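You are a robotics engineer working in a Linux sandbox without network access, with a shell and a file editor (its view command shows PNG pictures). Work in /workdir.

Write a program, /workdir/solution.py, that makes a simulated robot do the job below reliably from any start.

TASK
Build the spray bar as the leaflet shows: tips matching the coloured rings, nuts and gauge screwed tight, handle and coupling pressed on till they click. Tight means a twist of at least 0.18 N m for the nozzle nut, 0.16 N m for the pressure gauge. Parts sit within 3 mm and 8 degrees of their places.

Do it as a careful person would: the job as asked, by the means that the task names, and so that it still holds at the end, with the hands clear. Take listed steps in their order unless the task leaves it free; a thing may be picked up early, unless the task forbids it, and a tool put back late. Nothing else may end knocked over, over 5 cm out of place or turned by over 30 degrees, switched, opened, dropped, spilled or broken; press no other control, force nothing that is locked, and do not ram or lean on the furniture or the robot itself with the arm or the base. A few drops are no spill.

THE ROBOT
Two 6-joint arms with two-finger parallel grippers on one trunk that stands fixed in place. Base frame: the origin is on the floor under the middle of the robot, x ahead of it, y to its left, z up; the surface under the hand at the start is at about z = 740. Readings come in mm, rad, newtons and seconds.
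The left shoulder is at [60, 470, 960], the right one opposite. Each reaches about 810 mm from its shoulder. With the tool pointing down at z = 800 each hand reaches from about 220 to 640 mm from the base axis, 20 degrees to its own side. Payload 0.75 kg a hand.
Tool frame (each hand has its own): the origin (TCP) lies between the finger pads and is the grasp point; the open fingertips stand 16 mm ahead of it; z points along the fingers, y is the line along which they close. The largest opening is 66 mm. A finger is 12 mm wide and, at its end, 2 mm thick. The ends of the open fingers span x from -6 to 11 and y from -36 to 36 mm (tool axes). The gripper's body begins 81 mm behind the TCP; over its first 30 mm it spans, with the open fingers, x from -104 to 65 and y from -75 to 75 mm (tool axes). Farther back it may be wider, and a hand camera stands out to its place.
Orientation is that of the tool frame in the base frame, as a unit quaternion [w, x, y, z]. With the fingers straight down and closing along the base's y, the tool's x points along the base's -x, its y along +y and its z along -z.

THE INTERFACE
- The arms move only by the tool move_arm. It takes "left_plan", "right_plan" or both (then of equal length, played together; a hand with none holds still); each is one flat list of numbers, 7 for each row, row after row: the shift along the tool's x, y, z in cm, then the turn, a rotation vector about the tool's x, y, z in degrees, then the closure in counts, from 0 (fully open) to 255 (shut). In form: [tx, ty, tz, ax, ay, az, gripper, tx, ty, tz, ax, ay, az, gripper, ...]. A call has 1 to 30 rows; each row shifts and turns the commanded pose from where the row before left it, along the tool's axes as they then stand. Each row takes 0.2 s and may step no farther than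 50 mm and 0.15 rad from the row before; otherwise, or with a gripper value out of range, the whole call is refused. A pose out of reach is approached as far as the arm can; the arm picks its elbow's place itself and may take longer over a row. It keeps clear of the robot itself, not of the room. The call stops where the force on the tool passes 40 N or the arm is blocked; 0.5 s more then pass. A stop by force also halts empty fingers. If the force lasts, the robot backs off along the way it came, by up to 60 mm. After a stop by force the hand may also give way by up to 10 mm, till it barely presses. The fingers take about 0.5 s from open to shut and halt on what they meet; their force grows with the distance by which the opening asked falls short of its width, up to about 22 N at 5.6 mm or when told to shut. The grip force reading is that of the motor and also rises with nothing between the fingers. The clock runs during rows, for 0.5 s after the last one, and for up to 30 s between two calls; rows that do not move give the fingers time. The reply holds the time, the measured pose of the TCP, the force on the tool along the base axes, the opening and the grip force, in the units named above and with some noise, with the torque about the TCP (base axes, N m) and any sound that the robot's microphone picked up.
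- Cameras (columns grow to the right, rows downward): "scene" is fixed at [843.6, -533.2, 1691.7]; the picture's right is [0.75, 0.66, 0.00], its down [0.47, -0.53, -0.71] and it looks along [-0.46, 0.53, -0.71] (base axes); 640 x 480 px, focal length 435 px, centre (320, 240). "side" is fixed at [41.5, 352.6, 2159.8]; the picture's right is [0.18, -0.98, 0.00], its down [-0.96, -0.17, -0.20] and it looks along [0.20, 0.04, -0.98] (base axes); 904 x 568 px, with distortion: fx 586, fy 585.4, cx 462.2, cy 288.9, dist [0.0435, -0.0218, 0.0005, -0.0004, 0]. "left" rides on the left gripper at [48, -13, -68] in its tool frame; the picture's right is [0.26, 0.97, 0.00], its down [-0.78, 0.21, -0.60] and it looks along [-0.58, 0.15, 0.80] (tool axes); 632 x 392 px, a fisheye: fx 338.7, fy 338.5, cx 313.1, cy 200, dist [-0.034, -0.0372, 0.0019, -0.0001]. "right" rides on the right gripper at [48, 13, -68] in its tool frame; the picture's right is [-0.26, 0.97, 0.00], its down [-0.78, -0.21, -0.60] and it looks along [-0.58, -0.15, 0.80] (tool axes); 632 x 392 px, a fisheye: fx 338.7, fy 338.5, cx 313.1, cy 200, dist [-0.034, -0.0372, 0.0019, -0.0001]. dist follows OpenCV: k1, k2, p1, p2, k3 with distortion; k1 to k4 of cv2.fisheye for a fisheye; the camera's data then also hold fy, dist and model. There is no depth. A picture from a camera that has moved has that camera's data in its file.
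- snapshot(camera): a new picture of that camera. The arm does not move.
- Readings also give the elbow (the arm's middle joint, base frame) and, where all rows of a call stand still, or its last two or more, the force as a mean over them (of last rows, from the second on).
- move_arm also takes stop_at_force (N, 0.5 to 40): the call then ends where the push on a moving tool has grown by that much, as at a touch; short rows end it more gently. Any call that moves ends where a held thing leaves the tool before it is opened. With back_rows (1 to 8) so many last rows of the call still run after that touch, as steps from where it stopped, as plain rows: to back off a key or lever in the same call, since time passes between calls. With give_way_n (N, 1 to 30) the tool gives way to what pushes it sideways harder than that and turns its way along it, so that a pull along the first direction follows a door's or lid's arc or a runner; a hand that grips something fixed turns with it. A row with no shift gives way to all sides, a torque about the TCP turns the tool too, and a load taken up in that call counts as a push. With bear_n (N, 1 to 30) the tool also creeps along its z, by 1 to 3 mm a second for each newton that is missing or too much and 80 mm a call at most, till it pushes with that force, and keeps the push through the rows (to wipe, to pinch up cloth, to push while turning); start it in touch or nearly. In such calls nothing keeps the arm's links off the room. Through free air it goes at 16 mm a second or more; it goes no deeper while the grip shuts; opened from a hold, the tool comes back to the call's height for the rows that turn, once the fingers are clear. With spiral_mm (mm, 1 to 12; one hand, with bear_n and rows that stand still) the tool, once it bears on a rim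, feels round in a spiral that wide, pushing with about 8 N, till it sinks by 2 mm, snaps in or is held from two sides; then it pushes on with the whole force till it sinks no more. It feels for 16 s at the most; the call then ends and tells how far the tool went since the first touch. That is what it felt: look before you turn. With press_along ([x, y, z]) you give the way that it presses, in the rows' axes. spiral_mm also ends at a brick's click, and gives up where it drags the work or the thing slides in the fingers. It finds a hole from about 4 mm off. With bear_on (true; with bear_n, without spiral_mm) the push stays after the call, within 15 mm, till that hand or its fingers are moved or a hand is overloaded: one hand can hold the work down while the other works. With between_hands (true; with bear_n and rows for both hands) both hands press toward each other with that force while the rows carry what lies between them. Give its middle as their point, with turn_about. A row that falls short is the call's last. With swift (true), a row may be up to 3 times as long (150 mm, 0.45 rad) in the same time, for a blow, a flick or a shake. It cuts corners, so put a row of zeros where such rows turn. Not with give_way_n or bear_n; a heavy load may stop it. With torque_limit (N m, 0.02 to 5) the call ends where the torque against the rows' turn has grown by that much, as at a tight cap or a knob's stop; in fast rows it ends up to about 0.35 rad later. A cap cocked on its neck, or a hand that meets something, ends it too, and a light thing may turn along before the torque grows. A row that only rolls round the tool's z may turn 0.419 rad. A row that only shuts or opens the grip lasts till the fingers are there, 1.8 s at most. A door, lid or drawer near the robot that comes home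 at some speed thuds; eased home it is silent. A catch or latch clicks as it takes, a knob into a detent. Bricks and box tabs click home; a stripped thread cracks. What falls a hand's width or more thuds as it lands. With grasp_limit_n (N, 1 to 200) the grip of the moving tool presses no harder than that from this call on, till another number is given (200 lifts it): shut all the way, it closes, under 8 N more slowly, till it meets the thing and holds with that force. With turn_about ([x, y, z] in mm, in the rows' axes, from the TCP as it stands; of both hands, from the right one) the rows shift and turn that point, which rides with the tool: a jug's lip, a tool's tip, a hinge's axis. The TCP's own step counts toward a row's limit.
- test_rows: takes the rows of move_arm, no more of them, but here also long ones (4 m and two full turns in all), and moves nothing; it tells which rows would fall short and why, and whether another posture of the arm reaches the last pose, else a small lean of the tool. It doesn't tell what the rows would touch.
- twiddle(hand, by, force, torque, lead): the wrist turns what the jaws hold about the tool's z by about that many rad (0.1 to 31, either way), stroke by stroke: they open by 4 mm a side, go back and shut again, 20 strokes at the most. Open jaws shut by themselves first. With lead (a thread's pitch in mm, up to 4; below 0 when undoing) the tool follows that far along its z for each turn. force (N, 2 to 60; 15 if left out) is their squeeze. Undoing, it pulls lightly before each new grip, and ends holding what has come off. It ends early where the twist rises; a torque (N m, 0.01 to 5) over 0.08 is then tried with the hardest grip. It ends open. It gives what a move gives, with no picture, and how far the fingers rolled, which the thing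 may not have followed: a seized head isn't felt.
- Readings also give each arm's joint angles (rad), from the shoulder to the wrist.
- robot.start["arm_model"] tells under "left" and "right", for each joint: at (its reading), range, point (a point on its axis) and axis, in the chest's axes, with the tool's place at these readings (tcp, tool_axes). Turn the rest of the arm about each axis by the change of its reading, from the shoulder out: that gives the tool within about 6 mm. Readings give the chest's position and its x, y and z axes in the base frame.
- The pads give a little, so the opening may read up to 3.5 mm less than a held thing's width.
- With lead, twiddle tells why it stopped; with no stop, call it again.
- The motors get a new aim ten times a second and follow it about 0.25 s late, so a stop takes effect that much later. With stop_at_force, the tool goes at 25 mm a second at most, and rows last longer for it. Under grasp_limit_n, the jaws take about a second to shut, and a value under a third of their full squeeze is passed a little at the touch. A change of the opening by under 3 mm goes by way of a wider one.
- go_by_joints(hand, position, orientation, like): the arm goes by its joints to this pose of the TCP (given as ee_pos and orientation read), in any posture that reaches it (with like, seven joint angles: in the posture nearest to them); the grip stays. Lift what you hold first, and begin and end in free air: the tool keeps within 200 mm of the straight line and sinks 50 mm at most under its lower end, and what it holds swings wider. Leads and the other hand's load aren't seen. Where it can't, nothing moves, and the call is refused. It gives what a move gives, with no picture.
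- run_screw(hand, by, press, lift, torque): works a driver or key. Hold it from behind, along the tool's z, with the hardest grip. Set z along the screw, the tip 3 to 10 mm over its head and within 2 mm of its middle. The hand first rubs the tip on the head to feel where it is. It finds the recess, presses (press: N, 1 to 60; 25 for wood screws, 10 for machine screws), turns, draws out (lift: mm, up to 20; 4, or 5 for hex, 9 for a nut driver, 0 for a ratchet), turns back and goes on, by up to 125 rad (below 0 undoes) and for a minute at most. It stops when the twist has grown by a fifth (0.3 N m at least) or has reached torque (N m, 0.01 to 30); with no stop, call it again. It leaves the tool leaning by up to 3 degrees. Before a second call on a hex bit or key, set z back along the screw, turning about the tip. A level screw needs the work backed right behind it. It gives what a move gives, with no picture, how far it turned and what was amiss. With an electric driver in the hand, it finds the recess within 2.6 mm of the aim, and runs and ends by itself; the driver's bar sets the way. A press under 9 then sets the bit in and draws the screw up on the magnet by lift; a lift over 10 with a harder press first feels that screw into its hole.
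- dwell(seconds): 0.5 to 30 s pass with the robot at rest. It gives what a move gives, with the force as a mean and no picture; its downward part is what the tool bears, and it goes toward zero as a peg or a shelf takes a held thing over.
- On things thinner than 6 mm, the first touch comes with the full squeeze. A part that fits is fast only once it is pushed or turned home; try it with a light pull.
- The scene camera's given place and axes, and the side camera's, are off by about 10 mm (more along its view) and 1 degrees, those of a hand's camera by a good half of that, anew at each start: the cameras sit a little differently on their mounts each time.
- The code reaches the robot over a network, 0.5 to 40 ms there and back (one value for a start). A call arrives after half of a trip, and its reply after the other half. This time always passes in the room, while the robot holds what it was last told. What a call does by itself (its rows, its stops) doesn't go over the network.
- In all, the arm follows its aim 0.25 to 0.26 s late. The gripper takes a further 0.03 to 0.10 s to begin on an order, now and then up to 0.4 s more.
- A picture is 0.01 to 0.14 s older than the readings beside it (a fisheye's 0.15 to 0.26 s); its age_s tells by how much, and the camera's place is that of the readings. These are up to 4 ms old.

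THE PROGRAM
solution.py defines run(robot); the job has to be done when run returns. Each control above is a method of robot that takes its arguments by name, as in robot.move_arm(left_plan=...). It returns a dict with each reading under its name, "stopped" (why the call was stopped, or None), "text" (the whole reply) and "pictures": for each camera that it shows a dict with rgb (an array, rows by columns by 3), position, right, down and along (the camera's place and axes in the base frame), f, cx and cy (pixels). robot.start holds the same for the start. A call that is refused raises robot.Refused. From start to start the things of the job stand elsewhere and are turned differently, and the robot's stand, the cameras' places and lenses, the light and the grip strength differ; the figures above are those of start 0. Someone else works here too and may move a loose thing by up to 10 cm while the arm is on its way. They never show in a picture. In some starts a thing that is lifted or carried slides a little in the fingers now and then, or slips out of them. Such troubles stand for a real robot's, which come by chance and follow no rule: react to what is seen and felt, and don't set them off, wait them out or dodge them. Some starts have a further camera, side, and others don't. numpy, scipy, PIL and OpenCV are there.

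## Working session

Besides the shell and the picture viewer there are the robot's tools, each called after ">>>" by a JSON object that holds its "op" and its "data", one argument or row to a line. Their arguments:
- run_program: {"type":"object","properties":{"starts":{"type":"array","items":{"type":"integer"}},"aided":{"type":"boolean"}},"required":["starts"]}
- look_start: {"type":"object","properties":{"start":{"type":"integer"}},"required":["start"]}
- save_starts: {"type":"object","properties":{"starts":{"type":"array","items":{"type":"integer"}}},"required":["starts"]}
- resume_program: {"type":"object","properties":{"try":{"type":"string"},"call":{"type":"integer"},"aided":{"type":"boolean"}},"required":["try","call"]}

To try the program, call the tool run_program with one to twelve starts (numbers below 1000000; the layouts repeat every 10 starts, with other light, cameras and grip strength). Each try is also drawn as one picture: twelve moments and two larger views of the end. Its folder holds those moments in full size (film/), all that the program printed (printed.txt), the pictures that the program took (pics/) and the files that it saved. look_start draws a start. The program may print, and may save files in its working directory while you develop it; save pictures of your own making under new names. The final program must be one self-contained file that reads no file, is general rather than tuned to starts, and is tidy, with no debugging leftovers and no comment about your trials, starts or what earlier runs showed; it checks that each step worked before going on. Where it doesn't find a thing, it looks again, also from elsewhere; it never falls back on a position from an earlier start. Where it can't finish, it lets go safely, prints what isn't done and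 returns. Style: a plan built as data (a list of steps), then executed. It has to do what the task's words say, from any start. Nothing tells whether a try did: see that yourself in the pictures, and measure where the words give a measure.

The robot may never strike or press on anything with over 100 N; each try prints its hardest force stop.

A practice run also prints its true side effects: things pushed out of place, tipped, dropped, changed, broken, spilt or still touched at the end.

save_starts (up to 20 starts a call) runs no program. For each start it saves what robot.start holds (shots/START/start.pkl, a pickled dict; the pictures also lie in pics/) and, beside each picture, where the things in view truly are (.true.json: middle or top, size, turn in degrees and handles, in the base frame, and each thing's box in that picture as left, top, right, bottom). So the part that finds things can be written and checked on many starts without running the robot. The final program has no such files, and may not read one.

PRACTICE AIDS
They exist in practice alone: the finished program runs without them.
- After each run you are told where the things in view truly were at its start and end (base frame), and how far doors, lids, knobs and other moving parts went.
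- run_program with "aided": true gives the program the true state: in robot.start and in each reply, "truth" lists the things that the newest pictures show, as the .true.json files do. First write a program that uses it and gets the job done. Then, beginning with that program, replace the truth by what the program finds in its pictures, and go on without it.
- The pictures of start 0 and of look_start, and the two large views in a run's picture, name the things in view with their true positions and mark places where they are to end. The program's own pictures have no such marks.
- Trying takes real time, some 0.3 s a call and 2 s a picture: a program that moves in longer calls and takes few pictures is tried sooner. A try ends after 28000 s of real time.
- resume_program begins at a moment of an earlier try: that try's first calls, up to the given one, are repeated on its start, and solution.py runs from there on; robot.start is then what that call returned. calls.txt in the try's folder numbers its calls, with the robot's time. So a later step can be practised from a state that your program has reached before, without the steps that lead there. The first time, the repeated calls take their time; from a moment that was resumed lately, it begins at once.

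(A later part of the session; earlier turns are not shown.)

View /workdir/v/a.png

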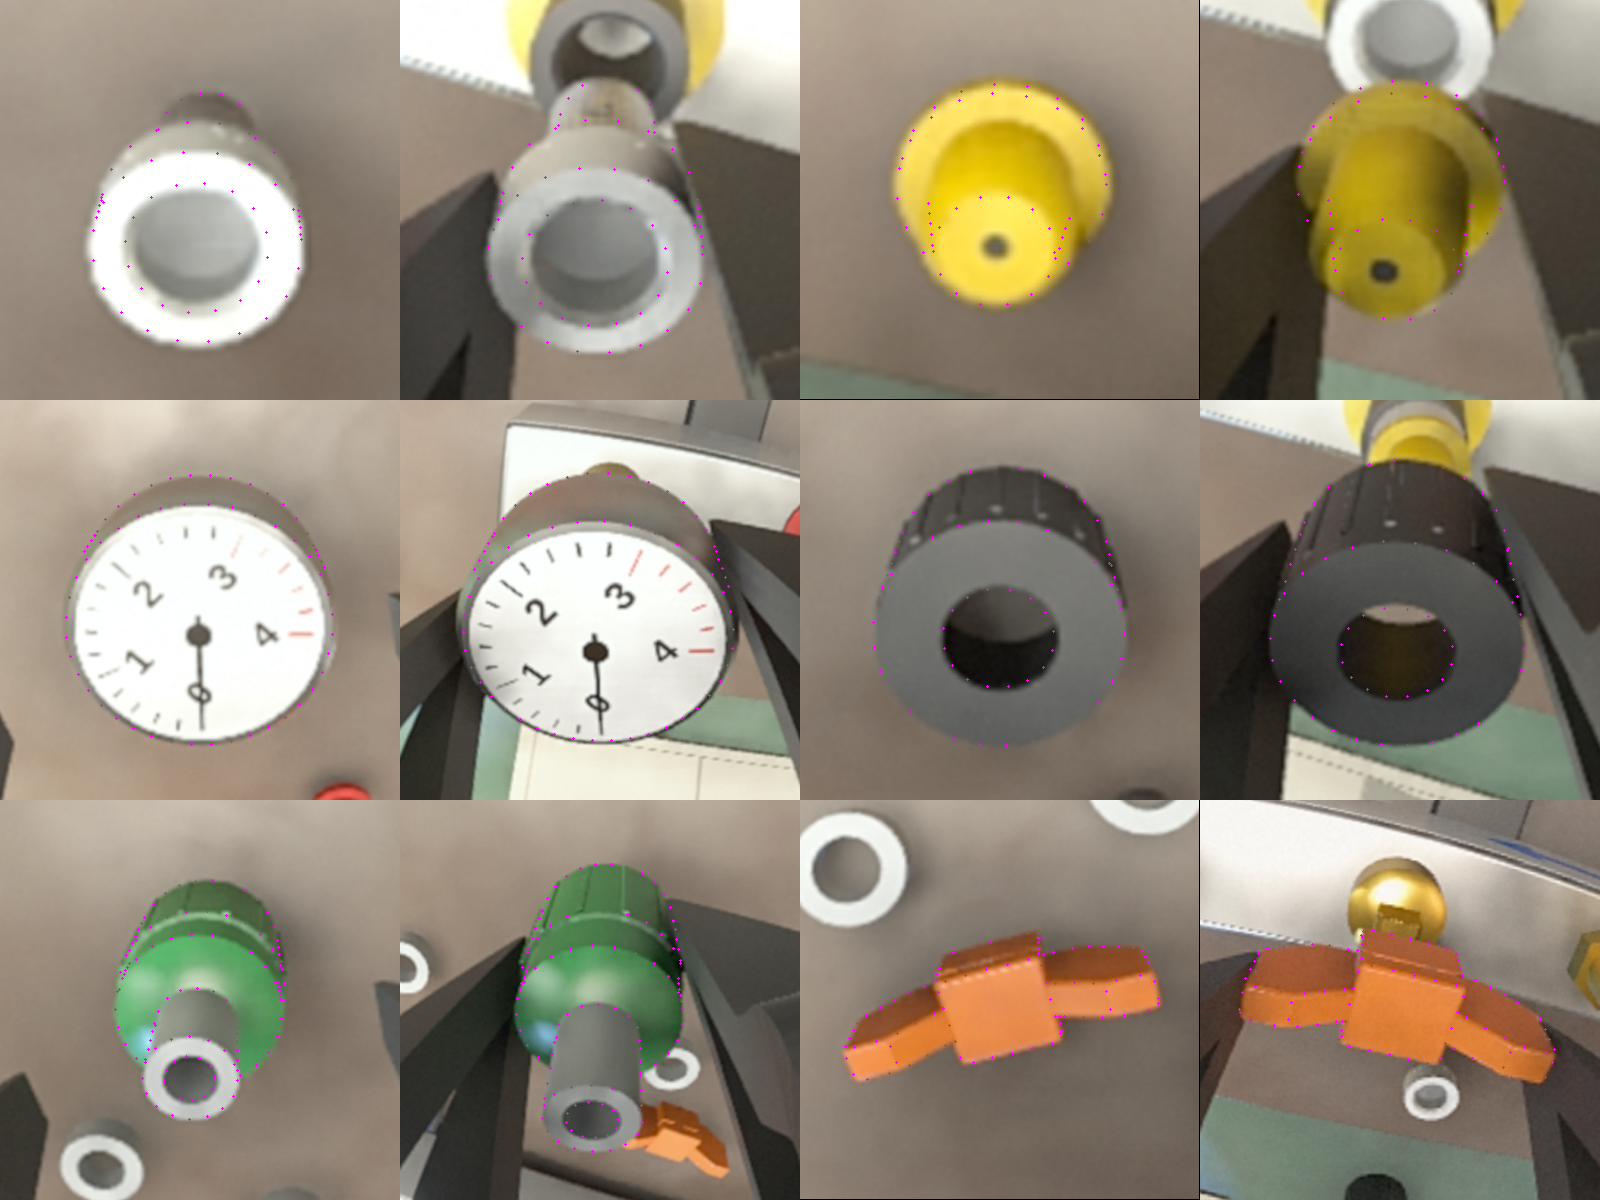

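```bash
cd /workdir; wc -l src/*.py dev/*.py; cat src/_head.py src/a_geometry.py src/b_chain.py src/c_shapes.py
```

```text
    9 src/_head.py
   87 src/a_geometry.py
   63 src/b_chain.py
   82 src/c_shapes.py
   45 src/d_things.py
  188 src/e_vision.py
   94 src/f_calibration.py
   92 src/g_arm.py
   21 dev/an1.py
   16 dev/an10.py
   10 dev/an2.py
   11 dev/an3.py
   28 dev/an4.py
   26 dev/an5.py
   44 dev/an6.py
   21 dev/an7.py
   31 dev/an8.py
   31 dev/an9.py
  117 dev/ba.py
   53 dev/ba2.py
   20 dev/cam0.py
   98 dev/exp.py
   11 dev/grid.py
   49 dev/kin.py
   10 dev/lagshow.py
    5 dev/lib.py
   23 dev/rec.py
    7 dev/show.py
   10 dev/stepshow.py
    8 dev/t1.py
    9 dev/t10.py
   23 dev/t2.py
   14 dev/t3.py
   16 dev/t4.py
    4 dev/t5.py
    6 dev/t6.py
   30 dev/t7.py
   25 dev/t8.py
    9 dev/t9.py
  104 dev/tools.py
 1550 total
"""Builds the spray bar as the leaflet shows."""

import itertools
from dataclasses import dataclass, field

import cv2
import numpy as np
from numpy.linalg import inv, norm
from scipy.spatial.transform import Rotation
# ---------------------------------------------------------------- geometry

X, Y, Z = np.eye(3)
DOWN = np.diag([-1.0, 1.0, -1.0])


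def unit(v):
    v = np.asarray(v, float)
    return v / (np.linalg.norm(v, axis=-1, keepdims=True) + 1e-12)


def rot(v):
    return Rotation.from_rotvec(np.asarray(v, float)).as_matrix()


def spin(axis, angle):
    """Rotation matrices about one axis, for an angle or an array of angles."""
    k = np.cross(np.eye(3), axis)
    angle = np.asarray(angle, float)[..., None, None]
    return np.eye(3) + np.sin(angle) * k + (1 - np.cos(angle)) * (k @ k)


def swing(a, b):
    """The shortest rotation that takes the direction a to the direction b."""
    axis = np.cross(a, b)
    if np.linalg.norm(axis) < 1e-9:
        axis = np.cross(a, X if abs(a[0]) < 0.9 else Y)
    return rot(unit(axis) * angle_between(a, b))


def nearest_rotation(matrix):
    u, _, v = np.linalg.svd(matrix)
    return u @ v


def angle_between(a, b):
    return np.arccos(np.clip(np.sum(unit(a) * unit(b), -1), -1, 1))


def wrap(angle, period=2 * np.pi):
    return (angle + period / 2) % period - period / 2


def pose(turn=np.eye(3), place=(0, 0, 0)):
    turn, place = np.asarray(turn, float), np.asarray(place, float)
    frame = np.zeros(np.broadcast_shapes(turn.shape[:-2], place.shape[:-1]) + (4, 4))
    frame[..., :3, :3], frame[..., :3, 3], frame[..., 3, 3] = turn, place, 1
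    return frame


def shift(offset):
    return pose(place=offset)


def apply(frame, points):
    return np.asarray(points, float) @ np.swapaxes(frame[..., :3, :3], -1, -2) + (
        frame[..., None, :3, 3] if frame.ndim > 2 else frame[:3, 3])


def nudged(frame, step):
    """The frame shifted by step[:3] and turned about its own origin by step[3:]."""
    return pose(rot(step[..., 3:]) @ frame[..., :3, :3], frame[..., :3, 3] + step[..., :3])


def gap(a, b):
    """The step that nudges frame b onto frame a."""
    turn = Rotation.from_matrix(a[..., :3, :3] @ np.swapaxes(b[..., :3, :3], -1, -2))
    return np.concatenate([a[..., :3, 3] - b[..., :3, 3], turn.as_rotvec()], -1)


def line(a, b, count):
    """So many frames on the straight way from a to b, without a itself."""
    return nudged(a, np.linspace(0, 1, count + 1)[1:, None] * gap(b, a))


def turned_about(point, turn):
    return pose(turn, point - turn @ point)


def flat_distance(a, b):
    return np.linalg.norm(np.asarray(a)[..., :2] - np.asarray(b)[..., :2], axis=-1)


def slope(function, x, step=1e-5):
    """A function's value and its derivatives, the latter along the last axis."""
    value = function(x)
    return value, np.stack([function(x + d) - value for d in np.eye(len(x)) * step], -1) / step
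# ---------------------------------------------------------------- one arm's joints

class Chain:
    """Kinematics in the angles heading, lift, bend, forearm roll, wrist pitch and tool roll."""

    JOINTS = [0, 1, 3, 4, 5, 6]
    TOOL = spin(Y, -np.pi / 2) @ DOWN

    def __init__(self, start, side):
        model = start["arm_model"][side]
        chest = pose(np.transpose(start["chest axes"]), start["chest position"])
        points = apply(chest, model["point"])[self.JOINTS]
        tool = chest @ pose(nearest_rotation(np.transpose(model["tool_axes"])), model["tcp"])
        self.shoulder = points[1]
        self.upper, self.fore, self.hand = np.linalg.norm(
            [points[2] - points[1], points[4] - points[2], tool[:3, 3] - points[4]], axis=1)
        angles = self.inverse(tool)
        ways = slope(lambda a: gap(self.forward(a), tool), angles)[1][3:].T
        self.sign = np.sign(np.sum(ways * np.array(model["axis"])[self.JOINTS], 1))
        self.zero = angles - self.sign * np.array(model["at"])[self.JOINTS]
        ends = self.zero[:, None] + self.sign[:, None] * np.array(model["range"])[self.JOINTS]
        self.low, self.high = ends.min(1) + 0.06, ends.max(1) - 0.06
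        self.low[2], self.low[4] = 0.3, 0.25

    def forward(self, angles):
        heading, lift, bend, roll, pitch, twist = np.moveaxis(angles, -1, 0)
        upper = spin(Z, heading) @ spin(Y, -lift)
        fore = upper @ spin(Y, bend)
        hand = fore @ spin(X, roll) @ spin(Y, pitch) @ spin(X, twist)
        place = self.upper * upper[..., 0] + self.fore * fore[..., 0] + self.hand * hand[..., 0]
        return pose(hand @ self.TOOL, self.shoulder + place)

    def inverse(self, tool):
        wrist = tool[..., :3, 3] - self.hand * tool[..., :3, 2] - self.shoulder
        span = np.linalg.norm(wrist, axis=-1)
        heading = np.arctan2(wrist[..., 1], wrist[..., 0])
        rise = np.arcsin(wrist[..., 2] / span)
        up, down = (np.arccos(np.clip((a * a + span * span - b * b) / (2 * a * span), -1, 1))
                    for a, b in ((self.upper, self.fore), (self.fore, self.upper)))
        hand = spin(Y, rise - down) @ spin(Z, -heading) @ tool[..., :3, :3] @ self.TOOL.T
        return np.stack([heading, rise + up, up + down,
                         np.arctan2(hand[..., 1, 0], -hand[..., 2, 0]),
                         np.arccos(np.clip(hand[..., 0, 0], -1, 1)),
                         np.arctan2(hand[..., 0, 1], hand[..., 0, 2])], -1)

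    def loads(self, angles):
        """How hard the arm's weight bears on shoulder, elbow and wrist; about 1 when stretched out."""
        lift, bend, pitch = angles[..., 1], angles[..., 2], angles[..., 4]
        wrist = np.cos(lift - bend - pitch)
        elbow = np.cos(lift - bend) + 0.3 * wrist
        return np.stack([0.65 * np.cos(lift) + 0.4 * elbow, elbow, wrist], -1)

    def allows(self, angles):
        return np.all((angles > self.low) & (angles < self.high), -1)

    def read(self, reply, side):
        """The angles that agree best with the coarse joint readings and the tool's read pose."""
        angles = self.zero + self.sign * np.array(reply[side + "_joint angles"])[self.JOINTS]
        turn = Rotation.from_quat(np.roll(reply[side + "_orientation"], -1)).as_matrix()
        tool = pose(turn, reply[side + "_ee_pos"])
        noise = np.repeat([0.08, 0.0006], 3)
        miss, rate = slope(lambda a: gap(self.forward(a), tool) / noise, angles)
        return angles - np.linalg.solve(rate.T @ rate + np.eye(6) / 0.0007 ** 2, rate.T @ miss)
# ---------------------------------------------------------------- shapes

def _rows(width):
    return field(default_factory=lambda: np.zeros((0, width)))


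@dataclass
class Shape:
    """Upright round bodies and boxes, with the edges that show on them."""

    edges: np.ndarray = _rows(6)    # point, direction
    drums: np.ndarray = _rows(6)    # x, y, lower radius, lower z, upper radius, upper z
    boxes: list = field(default_factory=list)   # (frame, half sizes)

    def __add__(self, other):
        return Shape(np.vstack([self.edges, other.edges]), np.vstack([self.drums, other.drums]),
                     self.boxes + other.boxes)

    def at(self, x, y, z=0.0):
        return Shape(self.edges + [x, y, z, 0, 0, 0], self.drums + [x, y, 0, z, 0, z],
                     [(shift((x, y, z)) @ frame, half) for frame, half in self.boxes])

    def outline(self, eye):
        """The fixed edges and the sides of the round bodies as seen from the eye."""
        x, y, r0, z0, r1, z1 = self.drums[self.drums[:, 5] - self.drums[:, 3] > 4].T
        away = np.hypot(eye[0] - x, eye[1] - y)
        radius = r0 + (r1 - r0) * (eye[2] - z0) / (z1 - z0)
        angle = np.arctan2(eye[1] - y, eye[0] - x) + np.outer(
            [1, -1], np.arccos(np.clip(radius / (away + 1e-9), -1, 1)))
        foot, head = (np.stack([x + r * np.cos(angle), y + r * np.sin(angle), z + 0 * angle], -1)
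                      for r, z in ((r0, z0), (r1, z1)))
        points = foot + np.linspace(0.15, 0.85, 5)[:, None, None, None] * (head - foot)
        sides = np.concatenate([points, np.broadcast_to(unit(head - foot), points.shape)], -1)
        return np.vstack([self.edges, sides.reshape(-1, 6)])

    def covers(self, eye, points, skin=0.25):
        """Which points lie behind the shape as seen from the eye."""
        way = (points - eye)[:, None] + 1e-9
        x, y, r0, z0, r1, z1 = self.drums.T
        radius = np.minimum(r0, r1) if skin > 0 else (r0 + r1) / 2
        dx, dy = eye[0] - x, eye[1] - y
        square = way[..., 0] ** 2 + way[..., 1] ** 2
        middle = -(dx * way[..., 0] + dy * way[..., 1]) / square
        half = np.sqrt(np.maximum(middle ** 2 - (dx ** 2 + dy ** 2 - (radius - skin) ** 2) / square, 0))
        ends = np.stack([z0 + skin - eye[2], z1 - skin - eye[2]])[:, None] / way[..., 2]
        hidden = (np.maximum(middle - half, ends.min(0)).clip(0)
                  < np.minimum(middle + half, ends.max(0)).clip(None, 1)).any(1)
        for frame, size in self.boxes:
            start = (eye - frame[:3, 3]) @ frame[:3, :3]
            ends = np.stack([skin - size - start, size - skin - start])[:, None] / (way[:, 0] @ frame[:3, :3])
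            hidden |= ends.min(0).max(1).clip(0) < ends.max(0).min(1).clip(None, 1)
        return hidden


def rim(radius, z):
    angle = np.linspace(0, 2 * np.pi, int(8 + 1.3 * radius), endpoint=False)
    cos, sin, nil = np.cos(angle), np.sin(angle), 0 * angle
    return Shape(np.column_stack([radius * cos, radius * sin, nil + z, -sin, cos, nil]))


def drum(radius, bottom, top, upper_radius=None):
    return Shape(drums=np.array([[0, 0, radius, bottom, upper_radius or radius, top]], float))


def tube(radius, bottom, top, bore):
    return drum(radius, bottom, top) + rim(radius, top) + rim(bore, top)


def ridge(a, b, spacing=3.0):
    a, b = np.array(a, float), np.array(b, float)
    count = max(2, int(norm(b - a) / spacing))
    points = a + (np.arange(count)[:, None] + 0.5) / count * (b - a)
    return Shape(np.hstack([points, np.tile(unit(b - a), (count, 1))]))


def block(middle, size, turn=np.eye(3), edged=True):
    frame, half = pose(turn, middle), np.array(size) / 2
    shape = Shape(boxes=[(frame, half)])
    for a, b in itertools.combinations(np.array(list(itertools.product((-1, 1), repeat=3))), 2):
        if edged and np.sum(a != b) == 1:
            shape += ridge(apply(frame, a * half), apply(frame, b * half))
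    return shape
```

```bash
cd /workdir; cat src/d_things.py src/e_vision.py
```

```text
# ---------------------------------------------------------------- the fingers, the bar and its parts

FINGER_EDGES = (ridge((8.7, 0, 16), (-1.1, 0, 16), 2) + ridge((-1.5, 0.1, 15), (-21, 5.45, -39.4), 4)
                + ridge((8.9, 2.44, 15), (16.2, 18.56, -21.7), 3))
FINGER_MIDDLE = np.array([3.0, 4.0, -4.0])
FINGER_HULLS = [
    np.array([(8.7, 0, 16), (-1.1, 0, 16), (8.7, 2, 16), (-1.1, 2, 16), (-23, 6, -45), (-23, 16, -45),
              (17.5, 21.5, -28), (20, 6, -45)]),
    np.array([(x, y, z) for y in (12, 27) for x, z in ((20, -36), (25.3, -40), (27.3, -46.5), (25.3, -53))]
             + [(x, y, z) for y in (7, 26) for x, z in ((-25, -45), (-25, -90), (22, -90))]),
]

MAT_HEIGHT = 748
HOLDERS = ([(-115, 87 + 52 * i, 11, 12, 6.5) for i in range(5)]
           + [(-115, -35 - 52 * i, 10.3, 8, 5.8) for i in range(5)] + [(65, -325, 11, 14, 6.1)])
NOZZLES = [-140, -70, 0, 70, 140]
BAR_TOP, RING_TOP, NOZZLE_TOP = 50, 52, 78
PORT, VALVE, INLET = -215, 213, 275

BOARD = sum([tube(radius, 0, top, bore).at(x, y) for x, y, radius, top, bore in HOLDERS]
            + [(rim(17.5, RING_TOP) + rim(11, RING_TOP) + tube(11, RING_TOP, NOZZLE_TOP, 6.8)).at(0, y)
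               for y in NOZZLES]
            + [tube(11, BAR_TOP, 66, 7).at(0, PORT),
               (drum(12, BAR_TOP, 62) + rim(12, BAR_TOP) + block((0, 0, 69), (6, 10, 10))).at(0, VALVE),
               (drum(8, 58, 74) + drum(8, 74, 81, 6.3) + rim(6.3, 81)).at(0, INLET)],
            block((0, 28.5, 32), (36, 547, 36), edged=False) + block((0, INLET, 54), (20, 20, 8), edged=False))


def wing(side):
    corners = [(8.8, 0.3), (16, 0.5), (25.8, 8.3), (25.8, 21.6), (17.9, 21.6), (8.8, 15.5)]
    return sum([ridge((x, side * a[0], a[1]), (x, side * b[0], b[1]))
                for x in (-3.1, 3.1) for a, b in zip(corners, corners[1:])]
               + [ridge((-3.1, side * y, z), (3.1, side * y, z)) for y, z in corners[2:5]],
               block((0, side * 21.8, 15), (6.2, 8, 13.3), edged=False)
               + block((0, side * 13.3, 8.5), (6.2, 9, 14.5), edged=False))


STRAINER_SHAPE = drum(5.5, 0, 24) + rim(5.5, 0) + rim(9.6, 24) + tube(9.5, 24, 32.7, 6.5)
TIP_SHAPE = (drum(4.6, 0, 6) + rim(4.6, 0) + drum(9.5, 6, 8.7) + rim(9.5, 6) + rim(9.5, 8.7)
             + drum(6.7, 8.7, 22.2, 5) + rim(5, 22.2))
NUT_SHAPE = rim(15.5, 0) + tube(15.5, 0, 24, 6.8)
GAUGE_SHAPE = drum(5.1, 0, 24.8) + rim(5.1, 0) + drum(24.8, 24.8, 44.5) + rim(24.8, 24.8) + rim(23.7, 46.1)
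COUPLING_SHAPE = (drum(14.9, 0, 25) + rim(14.9, 0) + rim(14.9, 25) + drum(13.9, 25, 35.6) + rim(13.9, 35.6)
                  + rim(6.6, 40.7) + tube(6.6, 40.7, 58, 3.5))
HANDLE_SHAPE = block((0, 0, 7.75), (15.8, 17.6, 15.5)) + wing(1) + wing(-1)
# ---------------------------------------------------------------- pictures

class View:
    """A hand camera's picture, with the camera's frame and the pixels that the fingers leave free."""

    def __init__(self, picture, angles, opening):
        self.rgb = np.asarray(picture["rgb"])
        self.image = cv2.GaussianBlur(self.rgb.astype(np.float32), (0, 0), 0.5)
        self.focal = np.array([picture["f"], picture["fy"]])
        self.centre = np.array([picture["cx"], picture["cy"]])
        self.bend = np.r_[np.array(picture["dist"])[::-1], 1]
        self.angles, self.opening = angles, opening
        self.frame = np.eye(4)
        rows, columns = np.indices(self.rgb.shape[:2])
        self.free = np.uint8(np.hypot(columns - self.centre[0], rows - self.centre[1]) < 324)
        self.free[[0, -1]] = self.free[:, [0, -1]] = 0

    @property
    def eye(self):
        return self.frame[:3, 3]

    def pixels(self, points, frame=None):
        frame = self.frame if frame is None else frame
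        local = (points - frame[:3, 3]) @ frame[:3, :3]
        radius = np.hypot(local[..., 0], local[..., 1]) + 1e-9
        angle = np.minimum(np.arctan2(radius, local[..., 2]), 1.3)
        return local[..., :2] * (angle * np.polyval(self.bend, angle ** 2) / radius)[..., None] \
            * self.focal + self.centre

    def rays(self, pixels):
        flat = (np.asarray(pixels, float) - self.centre) / self.focal
        radius = norm(flat, axis=-1, keepdims=True) + 1e-9
        angle = np.linspace(0, 1.3, 200)
        angle = np.interp(radius, angle * np.polyval(self.bend, angle ** 2), angle)
        return np.concatenate([flat / radius * np.sin(angle), np.cos(angle)], -1) @ self.frame[:3, :3].T

    def at_height(self, pixels, z):
        rays = self.rays(pixels)
        return self.eye + rays * (z - self.eye[2]) / np.minimum(rays[..., 2:], -0.02)

    def mask_fingers(self, mount):
        for side, hull in itertools.product((-1, 1), FINGER_HULLS):
            corners = (hull + Y * self.opening / 2) * [1, side, 1]
            points = corners[:, None] + np.linspace(0, 1, 12)[:, None, None, None] * (corners - corners[:, None])
            pixels = self.pixels(points.reshape(-1, 3), mount)
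            cv2.fillConvexPoly(self.free, cv2.convexHull(np.int32(pixels.round())), 0)
        self.free = cv2.erode(self.free, np.ones((5, 5), np.uint8))

    def shows(self, points):
        return sample(self.free, self.pixels(points), cv2.INTER_NEAREST) > 0

    def find_edges(self, pixels, normals, reach):
        """How far along each normal the nearest clear edge lies, and how clear it is (0 to 1)."""
        steps = np.arange(-reach - 0.5, reach + 0.51, 0.25)
        strip = sample(self.image, pixels[:, None] + normals[:, None] * steps[:, None], cv2.INTER_CUBIC)
        rise = norm(strip[:, 4:] - strip[:, :-4], axis=2) / np.sqrt(20 + strip[:, 2:-2].mean(2).clip(0))
        before, here, after, steps = rise[:, :-2], rise[:, 1:-1], rise[:, 2:], steps[3:-3]
        peaks = (here >= after) & (here > before)
        best = np.arange(len(pixels)), (here * peaks * np.exp(-(steps / reach) ** 2 / 0.72)).argmax(1)
        lean = 0.5 * (before - after)[best] / ((before - 2 * here + after)[best] - 1e-9)
        return steps[best[1]] + 0.25 * np.clip(lean, -1, 1), np.clip(here[best] / 1.8 - 0.15, 0, 1) * peaks[best]


def sample(image, pixels, how=cv2.INTER_LINEAR):
    grid = np.float32(pixels).reshape(-1, pixels.shape[-2], 2)
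    if not grid.size:
        return np.zeros(pixels.shape[:-1] + image.shape[2:])
    return cv2.remap(image, grid, None, how).reshape(pixels.shape[:-1] + image.shape[2:])


@dataclass
class Fit:
    frame: np.ndarray
    score: float = 0.0      # the share of the outline that lies on edges
    seen: float = 0.0       # the share of the outline that is in view
    count: int = 0
    knowledge: np.ndarray = field(default_factory=lambda: np.zeros((6, 6)))


def trust(shift_mm, turn_deg, axes=np.eye(3)):
    """The inverse covariance of a frame that is known to so many mm and degrees along the axes."""
    both = np.kron(np.eye(2), axes)
    return both @ np.diag(np.r_[shift_mm * np.ones(3), np.radians(turn_deg) * np.ones(3)] ** -2.0) @ both.T


def fit_edges(sights, frame, prior, reaches, others=(), expected=None):
    """Moves a frame till, for each (view, shape), the shape's outline lies on the picture's edges."""
    expected = frame if expected is None else expected
    fit = Fit(frame)
    for reach in reaches:
        found, whole = [], 0
        for view, shape in sights:
            eye = apply(inv(frame), view.eye)
            edges = shape.outline(eye)
            edges = edges[~shape.covers(eye, edges[:, :3])]
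            whole += len(edges)
            points = apply(frame, edges[:, :3])
            clear = view.shows(points)
            for other, place in others:
                back = inv(place)
                clear[clear] = ~other.covers(apply(back, view.eye), apply(back, points[clear]), 0.0)
            if clear.sum() < 6:
                continue
            points, ways = points[clear], edges[clear, 3:] @ frame[:3, :3].T
            pixels = view.pixels(points)
            rates = (view.pixels(points + 0.01 * np.eye(3)[:, None]) - pixels) * 100
            normals = unit(np.einsum("nk,kni->ni", ways, rates)) @ [[0, 1], [-1, 0]]
            pull = np.einsum("kni,ni->nk", rates, normals)
            found.append(np.column_stack([pull, np.cross(points - frame[:3, 3], pull),
                                          *view.find_edges(pixels, normals, reach)]))
        if not found:
            return Fit(frame)
        found = np.vstack(found)
        rate, offsets, clearness = found[:, :6], found[:, 6], found[:, 7]
        step, noise = np.zeros(6), max(0.5, 0.25 * reach)
        for _ in range(3):
            weight = clearness / (1 + ((offsets - rate @ step) / (0.3 * reach)) ** 2) / noise ** 2
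            knowledge = rate.T * weight @ rate
            step = np.linalg.solve(knowledge + prior, rate.T * weight @ offsets + prior @ gap(expected, frame))
        frame = nudged(frame, step)
        score = np.mean(clearness * np.exp(-2 * (offsets - rate @ step) ** 2))
        fit = Fit(frame, score, len(found) / whole, len(found), knowledge)
    return fit


def find_mount(views, given):
    """The camera's true frame on the hand, from where the dark fingers show in its pictures."""
    offsets = np.array(list(itertools.product(np.arange(-18, 18.1, 1.5), repeat=3)))
    sights, contrast = [], 0
    for view, side in itertools.product(views, (-1, 1)):
        view.frame = pose(given[:3, :3])
        mirror = np.array([1, side, 1])
        origin = side * Y * view.opening / 2 - given[:3, 3]
        finger = Shape(FINGER_EDGES.edges * np.tile(mirror, 2)).at(*origin)
        sights.append((view, finger))
        points = finger.edges[:, :3]
        pixels = view.pixels(points)
        normals = unit(view.pixels(points + 0.1 * finger.edges[:, 3:]) - pixels) @ [[0, 1], [-1, 0]]
        normals *= np.sign(np.sum(normals * (pixels - view.pixels(FINGER_MIDDLE * mirror + origin)), 1))[:, None]
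        light = np.log(cv2.GaussianBlur(view.image.mean(2), (0, 0), 1.5) + 10)
        pixels = view.pixels(points + offsets[:, None])
        contrast += np.tanh(2 * (sample(light, pixels + 3 * normals) - sample(light, pixels - 3 * normals))).sum(1)
    fit = max((fit_edges(sights, shift(offsets[i]), trust(8, 0.8), (6, 4, 3, 2, 2, 1.5), expected=np.eye(4))
               for i in np.argsort(-contrast)[:4]), key=lambda fit: fit.score)
    return shift(given[:3, 3]) @ inv(fit.frame) @ pose(given[:3, :3]), fit.score


def plane(x_range, y_range, z, step):
    """A grid of points on a level plane."""
    return np.stack(np.meshgrid(np.arange(*x_range, step), np.arange(*y_range, step), [z], indexing="ij"), -1)[:, :, 0]


def white_rings(view):
    """Where white rings of a holder's size and height lie."""
    grid = plane(view.eye[0] + np.array([-200, 450]), view.eye[1] + np.array([-450, 450]), 10, 1.5)
    light = np.log(sample(view.image.min(2), view.pixels(grid)) + 20)
    radius = 1.5 * np.hypot(*np.mgrid[-12:13, -12:13])
    hole, ring, around = (cv2.filter2D(light, -1, np.float32(band / band.sum())) for band in
                          (radius < 4.5, (radius > 6.5) & (radius < 10.5), (radius > 13) & (radius < 17)))
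    strength = np.minimum(ring - hole, ring - around) * view.shows(grid)
    peaks = (strength > 0.1) & (strength == cv2.dilate(strength, np.ones((15, 15))))
    return grid[peaks][np.argsort(-strength[peaks])[:24]]


def find_board(view):
    """The board's frame as this view has it, from the rows of white holders."""
    rings = white_rings(view)
    flat = rings[:, 0] + 1j * rings[:, 1]
    holders = np.array([(x, y, top) for x, y, _, top, _ in HOLDERS])
    pattern = holders[:, 0] + 1j * holders[:, 1]
    guesses = {}
    for (a, b), (i, j) in itertools.product(itertools.permutations(flat, 2), itertools.combinations(pattern, 2)):
        factor = (b - a) / (j - i)
        if abs(j - i) < 110 and 0.8 < abs(factor) < 1.25 and abs(np.angle(factor)) < 0.8:
            misses = np.abs((a + factor * (pattern - i))[:, None] - flat)
            hits = np.flatnonzero(misses.min(1) < 4 + 0.06 * np.abs(pattern - (i + j) / 2))
            guesses[tuple(hits), tuple(misses.argmin(1)[hits])] = pose(
                spin(Z, np.angle(factor)), ((a - factor * i).real, (a - factor * i).imag, 0))
    best, prior = Fit(np.eye(4)), trust((60, 60, 25), (3, 3, 10))
    for (hits, peaks), frame in sorted(guesses.items(), key=lambda item: -len(item[0][0]))[:10]:
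        seen, step = view.pixels(rings[list(peaks)]), np.zeros(6)
        for _ in range(4):
            miss, rate = slope(
                lambda d: (view.pixels(apply(nudged(frame, d), holders[list(hits)])) - seen).ravel(), step)
            step = step - np.linalg.solve(rate.T @ rate + prior, rate.T @ miss + prior @ step)
        fit = fit_edges([(view, BOARD)], nudged(frame, step), prior, (6, 6, 5, 4, 3, 2, 2), expected=frame)
        best = max(best, fit, key=lambda fit: fit.score * min(fit.count, 200))
    return best
```

```bash
cd /workdir; cat src/f_calibration.py src/g_arm.py
```

```text
# ---------------------------------------------------------------- where a hand truly is

class Calibration:
    """Learns from pictures of the board where the hand is in the board's frame at given angles."""

    SPREAD = np.r_[30, 30, 8, np.radians([0.8, 0.8, 4]),        # the arm's foot
                   np.radians([0.5, 2, 2, 2, 2, 2]),            # the joints' zeros
                   0.4, 0.4, 0.4, np.radians([0.3, 0.3, 0.3]),  # the camera's seat
                   np.radians([0.4, 0.4, 0.2])]                 # sag under the arm's weight

    def __init__(self, chain, mount):
        self.chain, self.mount = chain, mount
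        self.foot = shift(chain.shoulder - Z * MAT_HEIGHT)
        self.errors = np.zeros(len(self.SPREAD))
        self.covariance = np.diag(self.SPREAD ** 2)
        self.sightings = []
        self.tweak = np.eye(4)

    def _parts(self, errors):
        before = nudged(self.foot, errors[:6]) @ shift(-self.chain.shoulder)
        return before, nudged(self.mount, errors[12:18])

    def _offsets(self, angles, errors):
        offsets = errors[6:12] + 0 * angles
        offsets[..., [1, 2, 4]] += errors[18:] * self.chain.loads(angles)
        return offsets

    def _camera(self, angles, errors):
        before, after = self._parts(errors)
        return before @ self.chain.forward(angles + self._offsets(angles, errors)) @ after

    def camera(self, angles):
        return self.tweak @ self._camera(angles, self.errors)

    def tool(self, angles):
        return self.camera(angles) @ inv(self.mount)

    def angles(self, tool):
        before, after = self._parts(self.errors)
        angles = self.chain.inverse(inv(self.tweak @ before) @ tool @ self.mount @ inv(after))
        return angles - self._offsets(angles - self._offsets(angles, self.errors), self.errors)

    def _wobble(self, angles):
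        """The covariance, about the board's origin, of what the model leaves unexplained."""
        carry = np.eye(6)
        carry[:3, 3:] = np.cross(np.eye(3), self.tool(angles)[:3, 3])
        return carry @ inv(trust(0.25, 0.06)) @ carry.T

    def doubt(self, angles):
        """The covariance of the board's frame as a picture from these angles will show it."""
        back = inv(self._camera(angles, self.errors))
        rate = slope(lambda e: gap(self._camera(angles, e) @ back, np.eye(4)), self.errors)[1]
        return rate @ self.covariance @ rate.T + self._wobble(angles)

    def learn(self, view, board):
        """Takes in the board's frame as fitted in a view, and makes the model true near that view."""
        if not self.sightings:
            heading = np.arctan2(board.frame[1, 0], board.frame[0, 0])
            self.foot = inv(pose(spin(Z, heading), board.frame[:3, 3] * [1, 1, 0])) @ self.foot
        axes = np.kron(np.eye(2), board.frame[:3, :3])
        own = axes.T @ board.knowledge @ axes + trust(1e3, 1e3)
        seen, wobble = inv(view.frame) @ board.frame, self._wobble(view.angles)
        self.sightings.append((view.angles, seen, np.linalg.cholesky(inv(inv(own) + wobble)).T))
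        angles, seens, roots = map(np.array, zip(*self.sightings))

        def misses(errors):
            return np.einsum("nij,nj->ni", roots, gap(self._camera(angles, errors) @ seens, np.eye(4)))

        for _ in range(2 if len(angles) > 4 else 5):
            miss, rate = slope(misses, self.errors, 1e-6)
            weight = 1 / (1 + np.sum(miss ** 2, 1) / 40)
            weight /= weight.max()
            self.covariance = inv(np.einsum("n,nij,nik->jk", weight, rate, rate) + np.diag(self.SPREAD ** -2.0))
            self.errors = self.errors - self.covariance @ (
                np.einsum("n,nij,ni->j", weight, rate, miss) + self.errors / self.SPREAD ** 2)
        rest = gap(self._camera(view.angles, self.errors) @ seen, np.eye(4))
        self.tweak = inv(nudged(np.eye(4), np.linalg.solve(own + inv(wobble), own @ rest)))

    def place(self, view, board_shape, others=()):
        """Gives the view its camera's frame. Tells whether the board was seen in it."""
        self.tweak = np.eye(4)
        view.frame = self.camera(view.angles)
        fit = Fit(np.eye(4))
        if self.sightings:
            fit = fit_edges([(view, board_shape)], np.eye(4), inv(4 * self.doubt(view.angles)),
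                            (6, 4, 3, 2, 1.5), others)
        if fit.score < 0.45 and len(self.sightings) < 6:
            fit = find_board(view)
        seen = fit.score >= 0.45 and fit.count >= (40 if len(self.sightings) > 3 else 150)
        if seen:
            self.learn(view, fit)
            view.frame = self.camera(view.angles)
        view.board = fit
        return seen
# ---------------------------------------------------------------- moving one arm

class Arm:
    """Drives a soft arm in the board's frame, taking up the slack that friction leaves in each joint."""

    SLACK = np.array([2.5, 15.0, 9.0, 3.0, 3.5, 3.0]) / 1000     # half of each joint's dead band
    SAG = np.array([0.0, -20.0, 2.0, 0.0, 0.0, 0.0]) / 1000

    def __init__(self, robot, side):
        self.robot, self.side = robot, side
        self.chain = Chain(robot.start, side)
        self.model = None
        self.closure = 0.0
        self._read(robot.start)
        self._forget_aim(np.zeros(6))

    @property
    def tool(self):
        return self.model.tool(self.angles)

    def _read(self, reply):
        self.reply = reply
        self.angles = self.chain.read(reply, self.side)
        self.opening = reply[self.side + "_width"]

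    def _forget_aim(self, way):
        self.way = way
        self.aim = self.angles - self._lag(self.angles, way)

    def _lag(self, angles, way):
        """How far joints that last moved this way come to rest from their aim."""
        load = np.ones_like(angles)
        load[..., 1] = self.chain.loads(angles)[..., 0].clip(0.3)
        return (self.SAG - way * self.SLACK) * load

    def look(self):
        picture = self.robot.snapshot(camera=self.side)["pictures"][self.side]
        return View(picture, self.angles, self.opening)

    def send(self, aims, rest=0, **options):
        """Plays one row for each of the aims, and some still ones. Returns why it stopped, or None."""
        frames = self.chain.forward(np.array([self.aim, *aims] + [aims[-1]] * rest))
        steps = gap(inv(frames[:-1]) @ frames[1:], np.eye(4))
        rows = np.column_stack([steps[:, :3] / 10, np.degrees(steps[:, 3:]), np.full(len(steps), self.closure)])
        for chunk in np.array_split(rows, -(-len(rows) // 30)):
            self._read(self.robot.move_arm(**{self.side + "_plan": chunk.round(5).ravel().tolist()}, **options))
            if self.reply["stopped"]:
                self._forget_aim(np.zeros(6))
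                return self.reply["stopped"]
        self.aim = aims[-1]
        return None

    def follow(self, path, pace=1.0, rest=0, gain=1.0, way=None, **options):
        """Goes through a dense list of angles and slows down at its end; pace 1 is about 220 mm a second."""
        path = np.vstack([self.angles, path])
        moves = np.diff(path, axis=0)
        moving = np.ptp(path, axis=0) > 6e-4
        ways = [np.sign(moves[np.argmax(np.abs(moves) > 2e-5, 0), range(6)])]
        for move in moves:
            ways.append(np.where(np.abs(move) > 2e-5, np.sign(move), ways[-1]))
        if way is not None:
            ways, moving = [way] * len(path), True
        aims = np.where(moving, path - self._lag(path, np.array(ways)), self.aim)
        frames = self.chain.forward(aims)
        steps = gap(frames[1:], frames[:-1])
        length = np.r_[0, np.cumsum(np.maximum(norm(steps[:, :3], axis=1) / 46, norm(steps[:, 3:], axis=1) / 0.138))]
        shares = np.r_[np.ones(int(length[-1] / pace + 0.2)), 0.6, 0.25]
        times = np.r_[0, np.cumsum(shares)] / shares.sum() * length[-1]
        rows = np.column_stack([np.interp(times, length, aim) for aim in aims.T])
        stopped = self.send(rows, rest, **options)
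        if not stopped:
            self.way = np.where(moving, ways[-1], self.way)
            self.aim = self.aim + gain * moving * (self.angles - self._lag(self.angles, self.way) - self.aim)
        return stopped

    def straight(self, start, goal):
        step = gap(goal, start)
        return self.model.angles(line(start, goal, 2 + int(norm(step[:3]) / 4 + norm(step[3:]) / 0.03)))

    def glide(self, goal, **options):
        return self.follow(self.straight(self.tool, goal), **options)

    def miss(self, goal, point):
        """How far a point on the tool is from where it would be with the tool at the goal."""
        return gap(self.tool @ shift(point), goal @ shift(point))

    def open_to(self, width):
        self.closure = float(np.clip(255 * (1 - width / 66), 0, 255))

    def grip(self, width, **options):
        self.open_to(width)
        return self.send([self.aim], **options)
```

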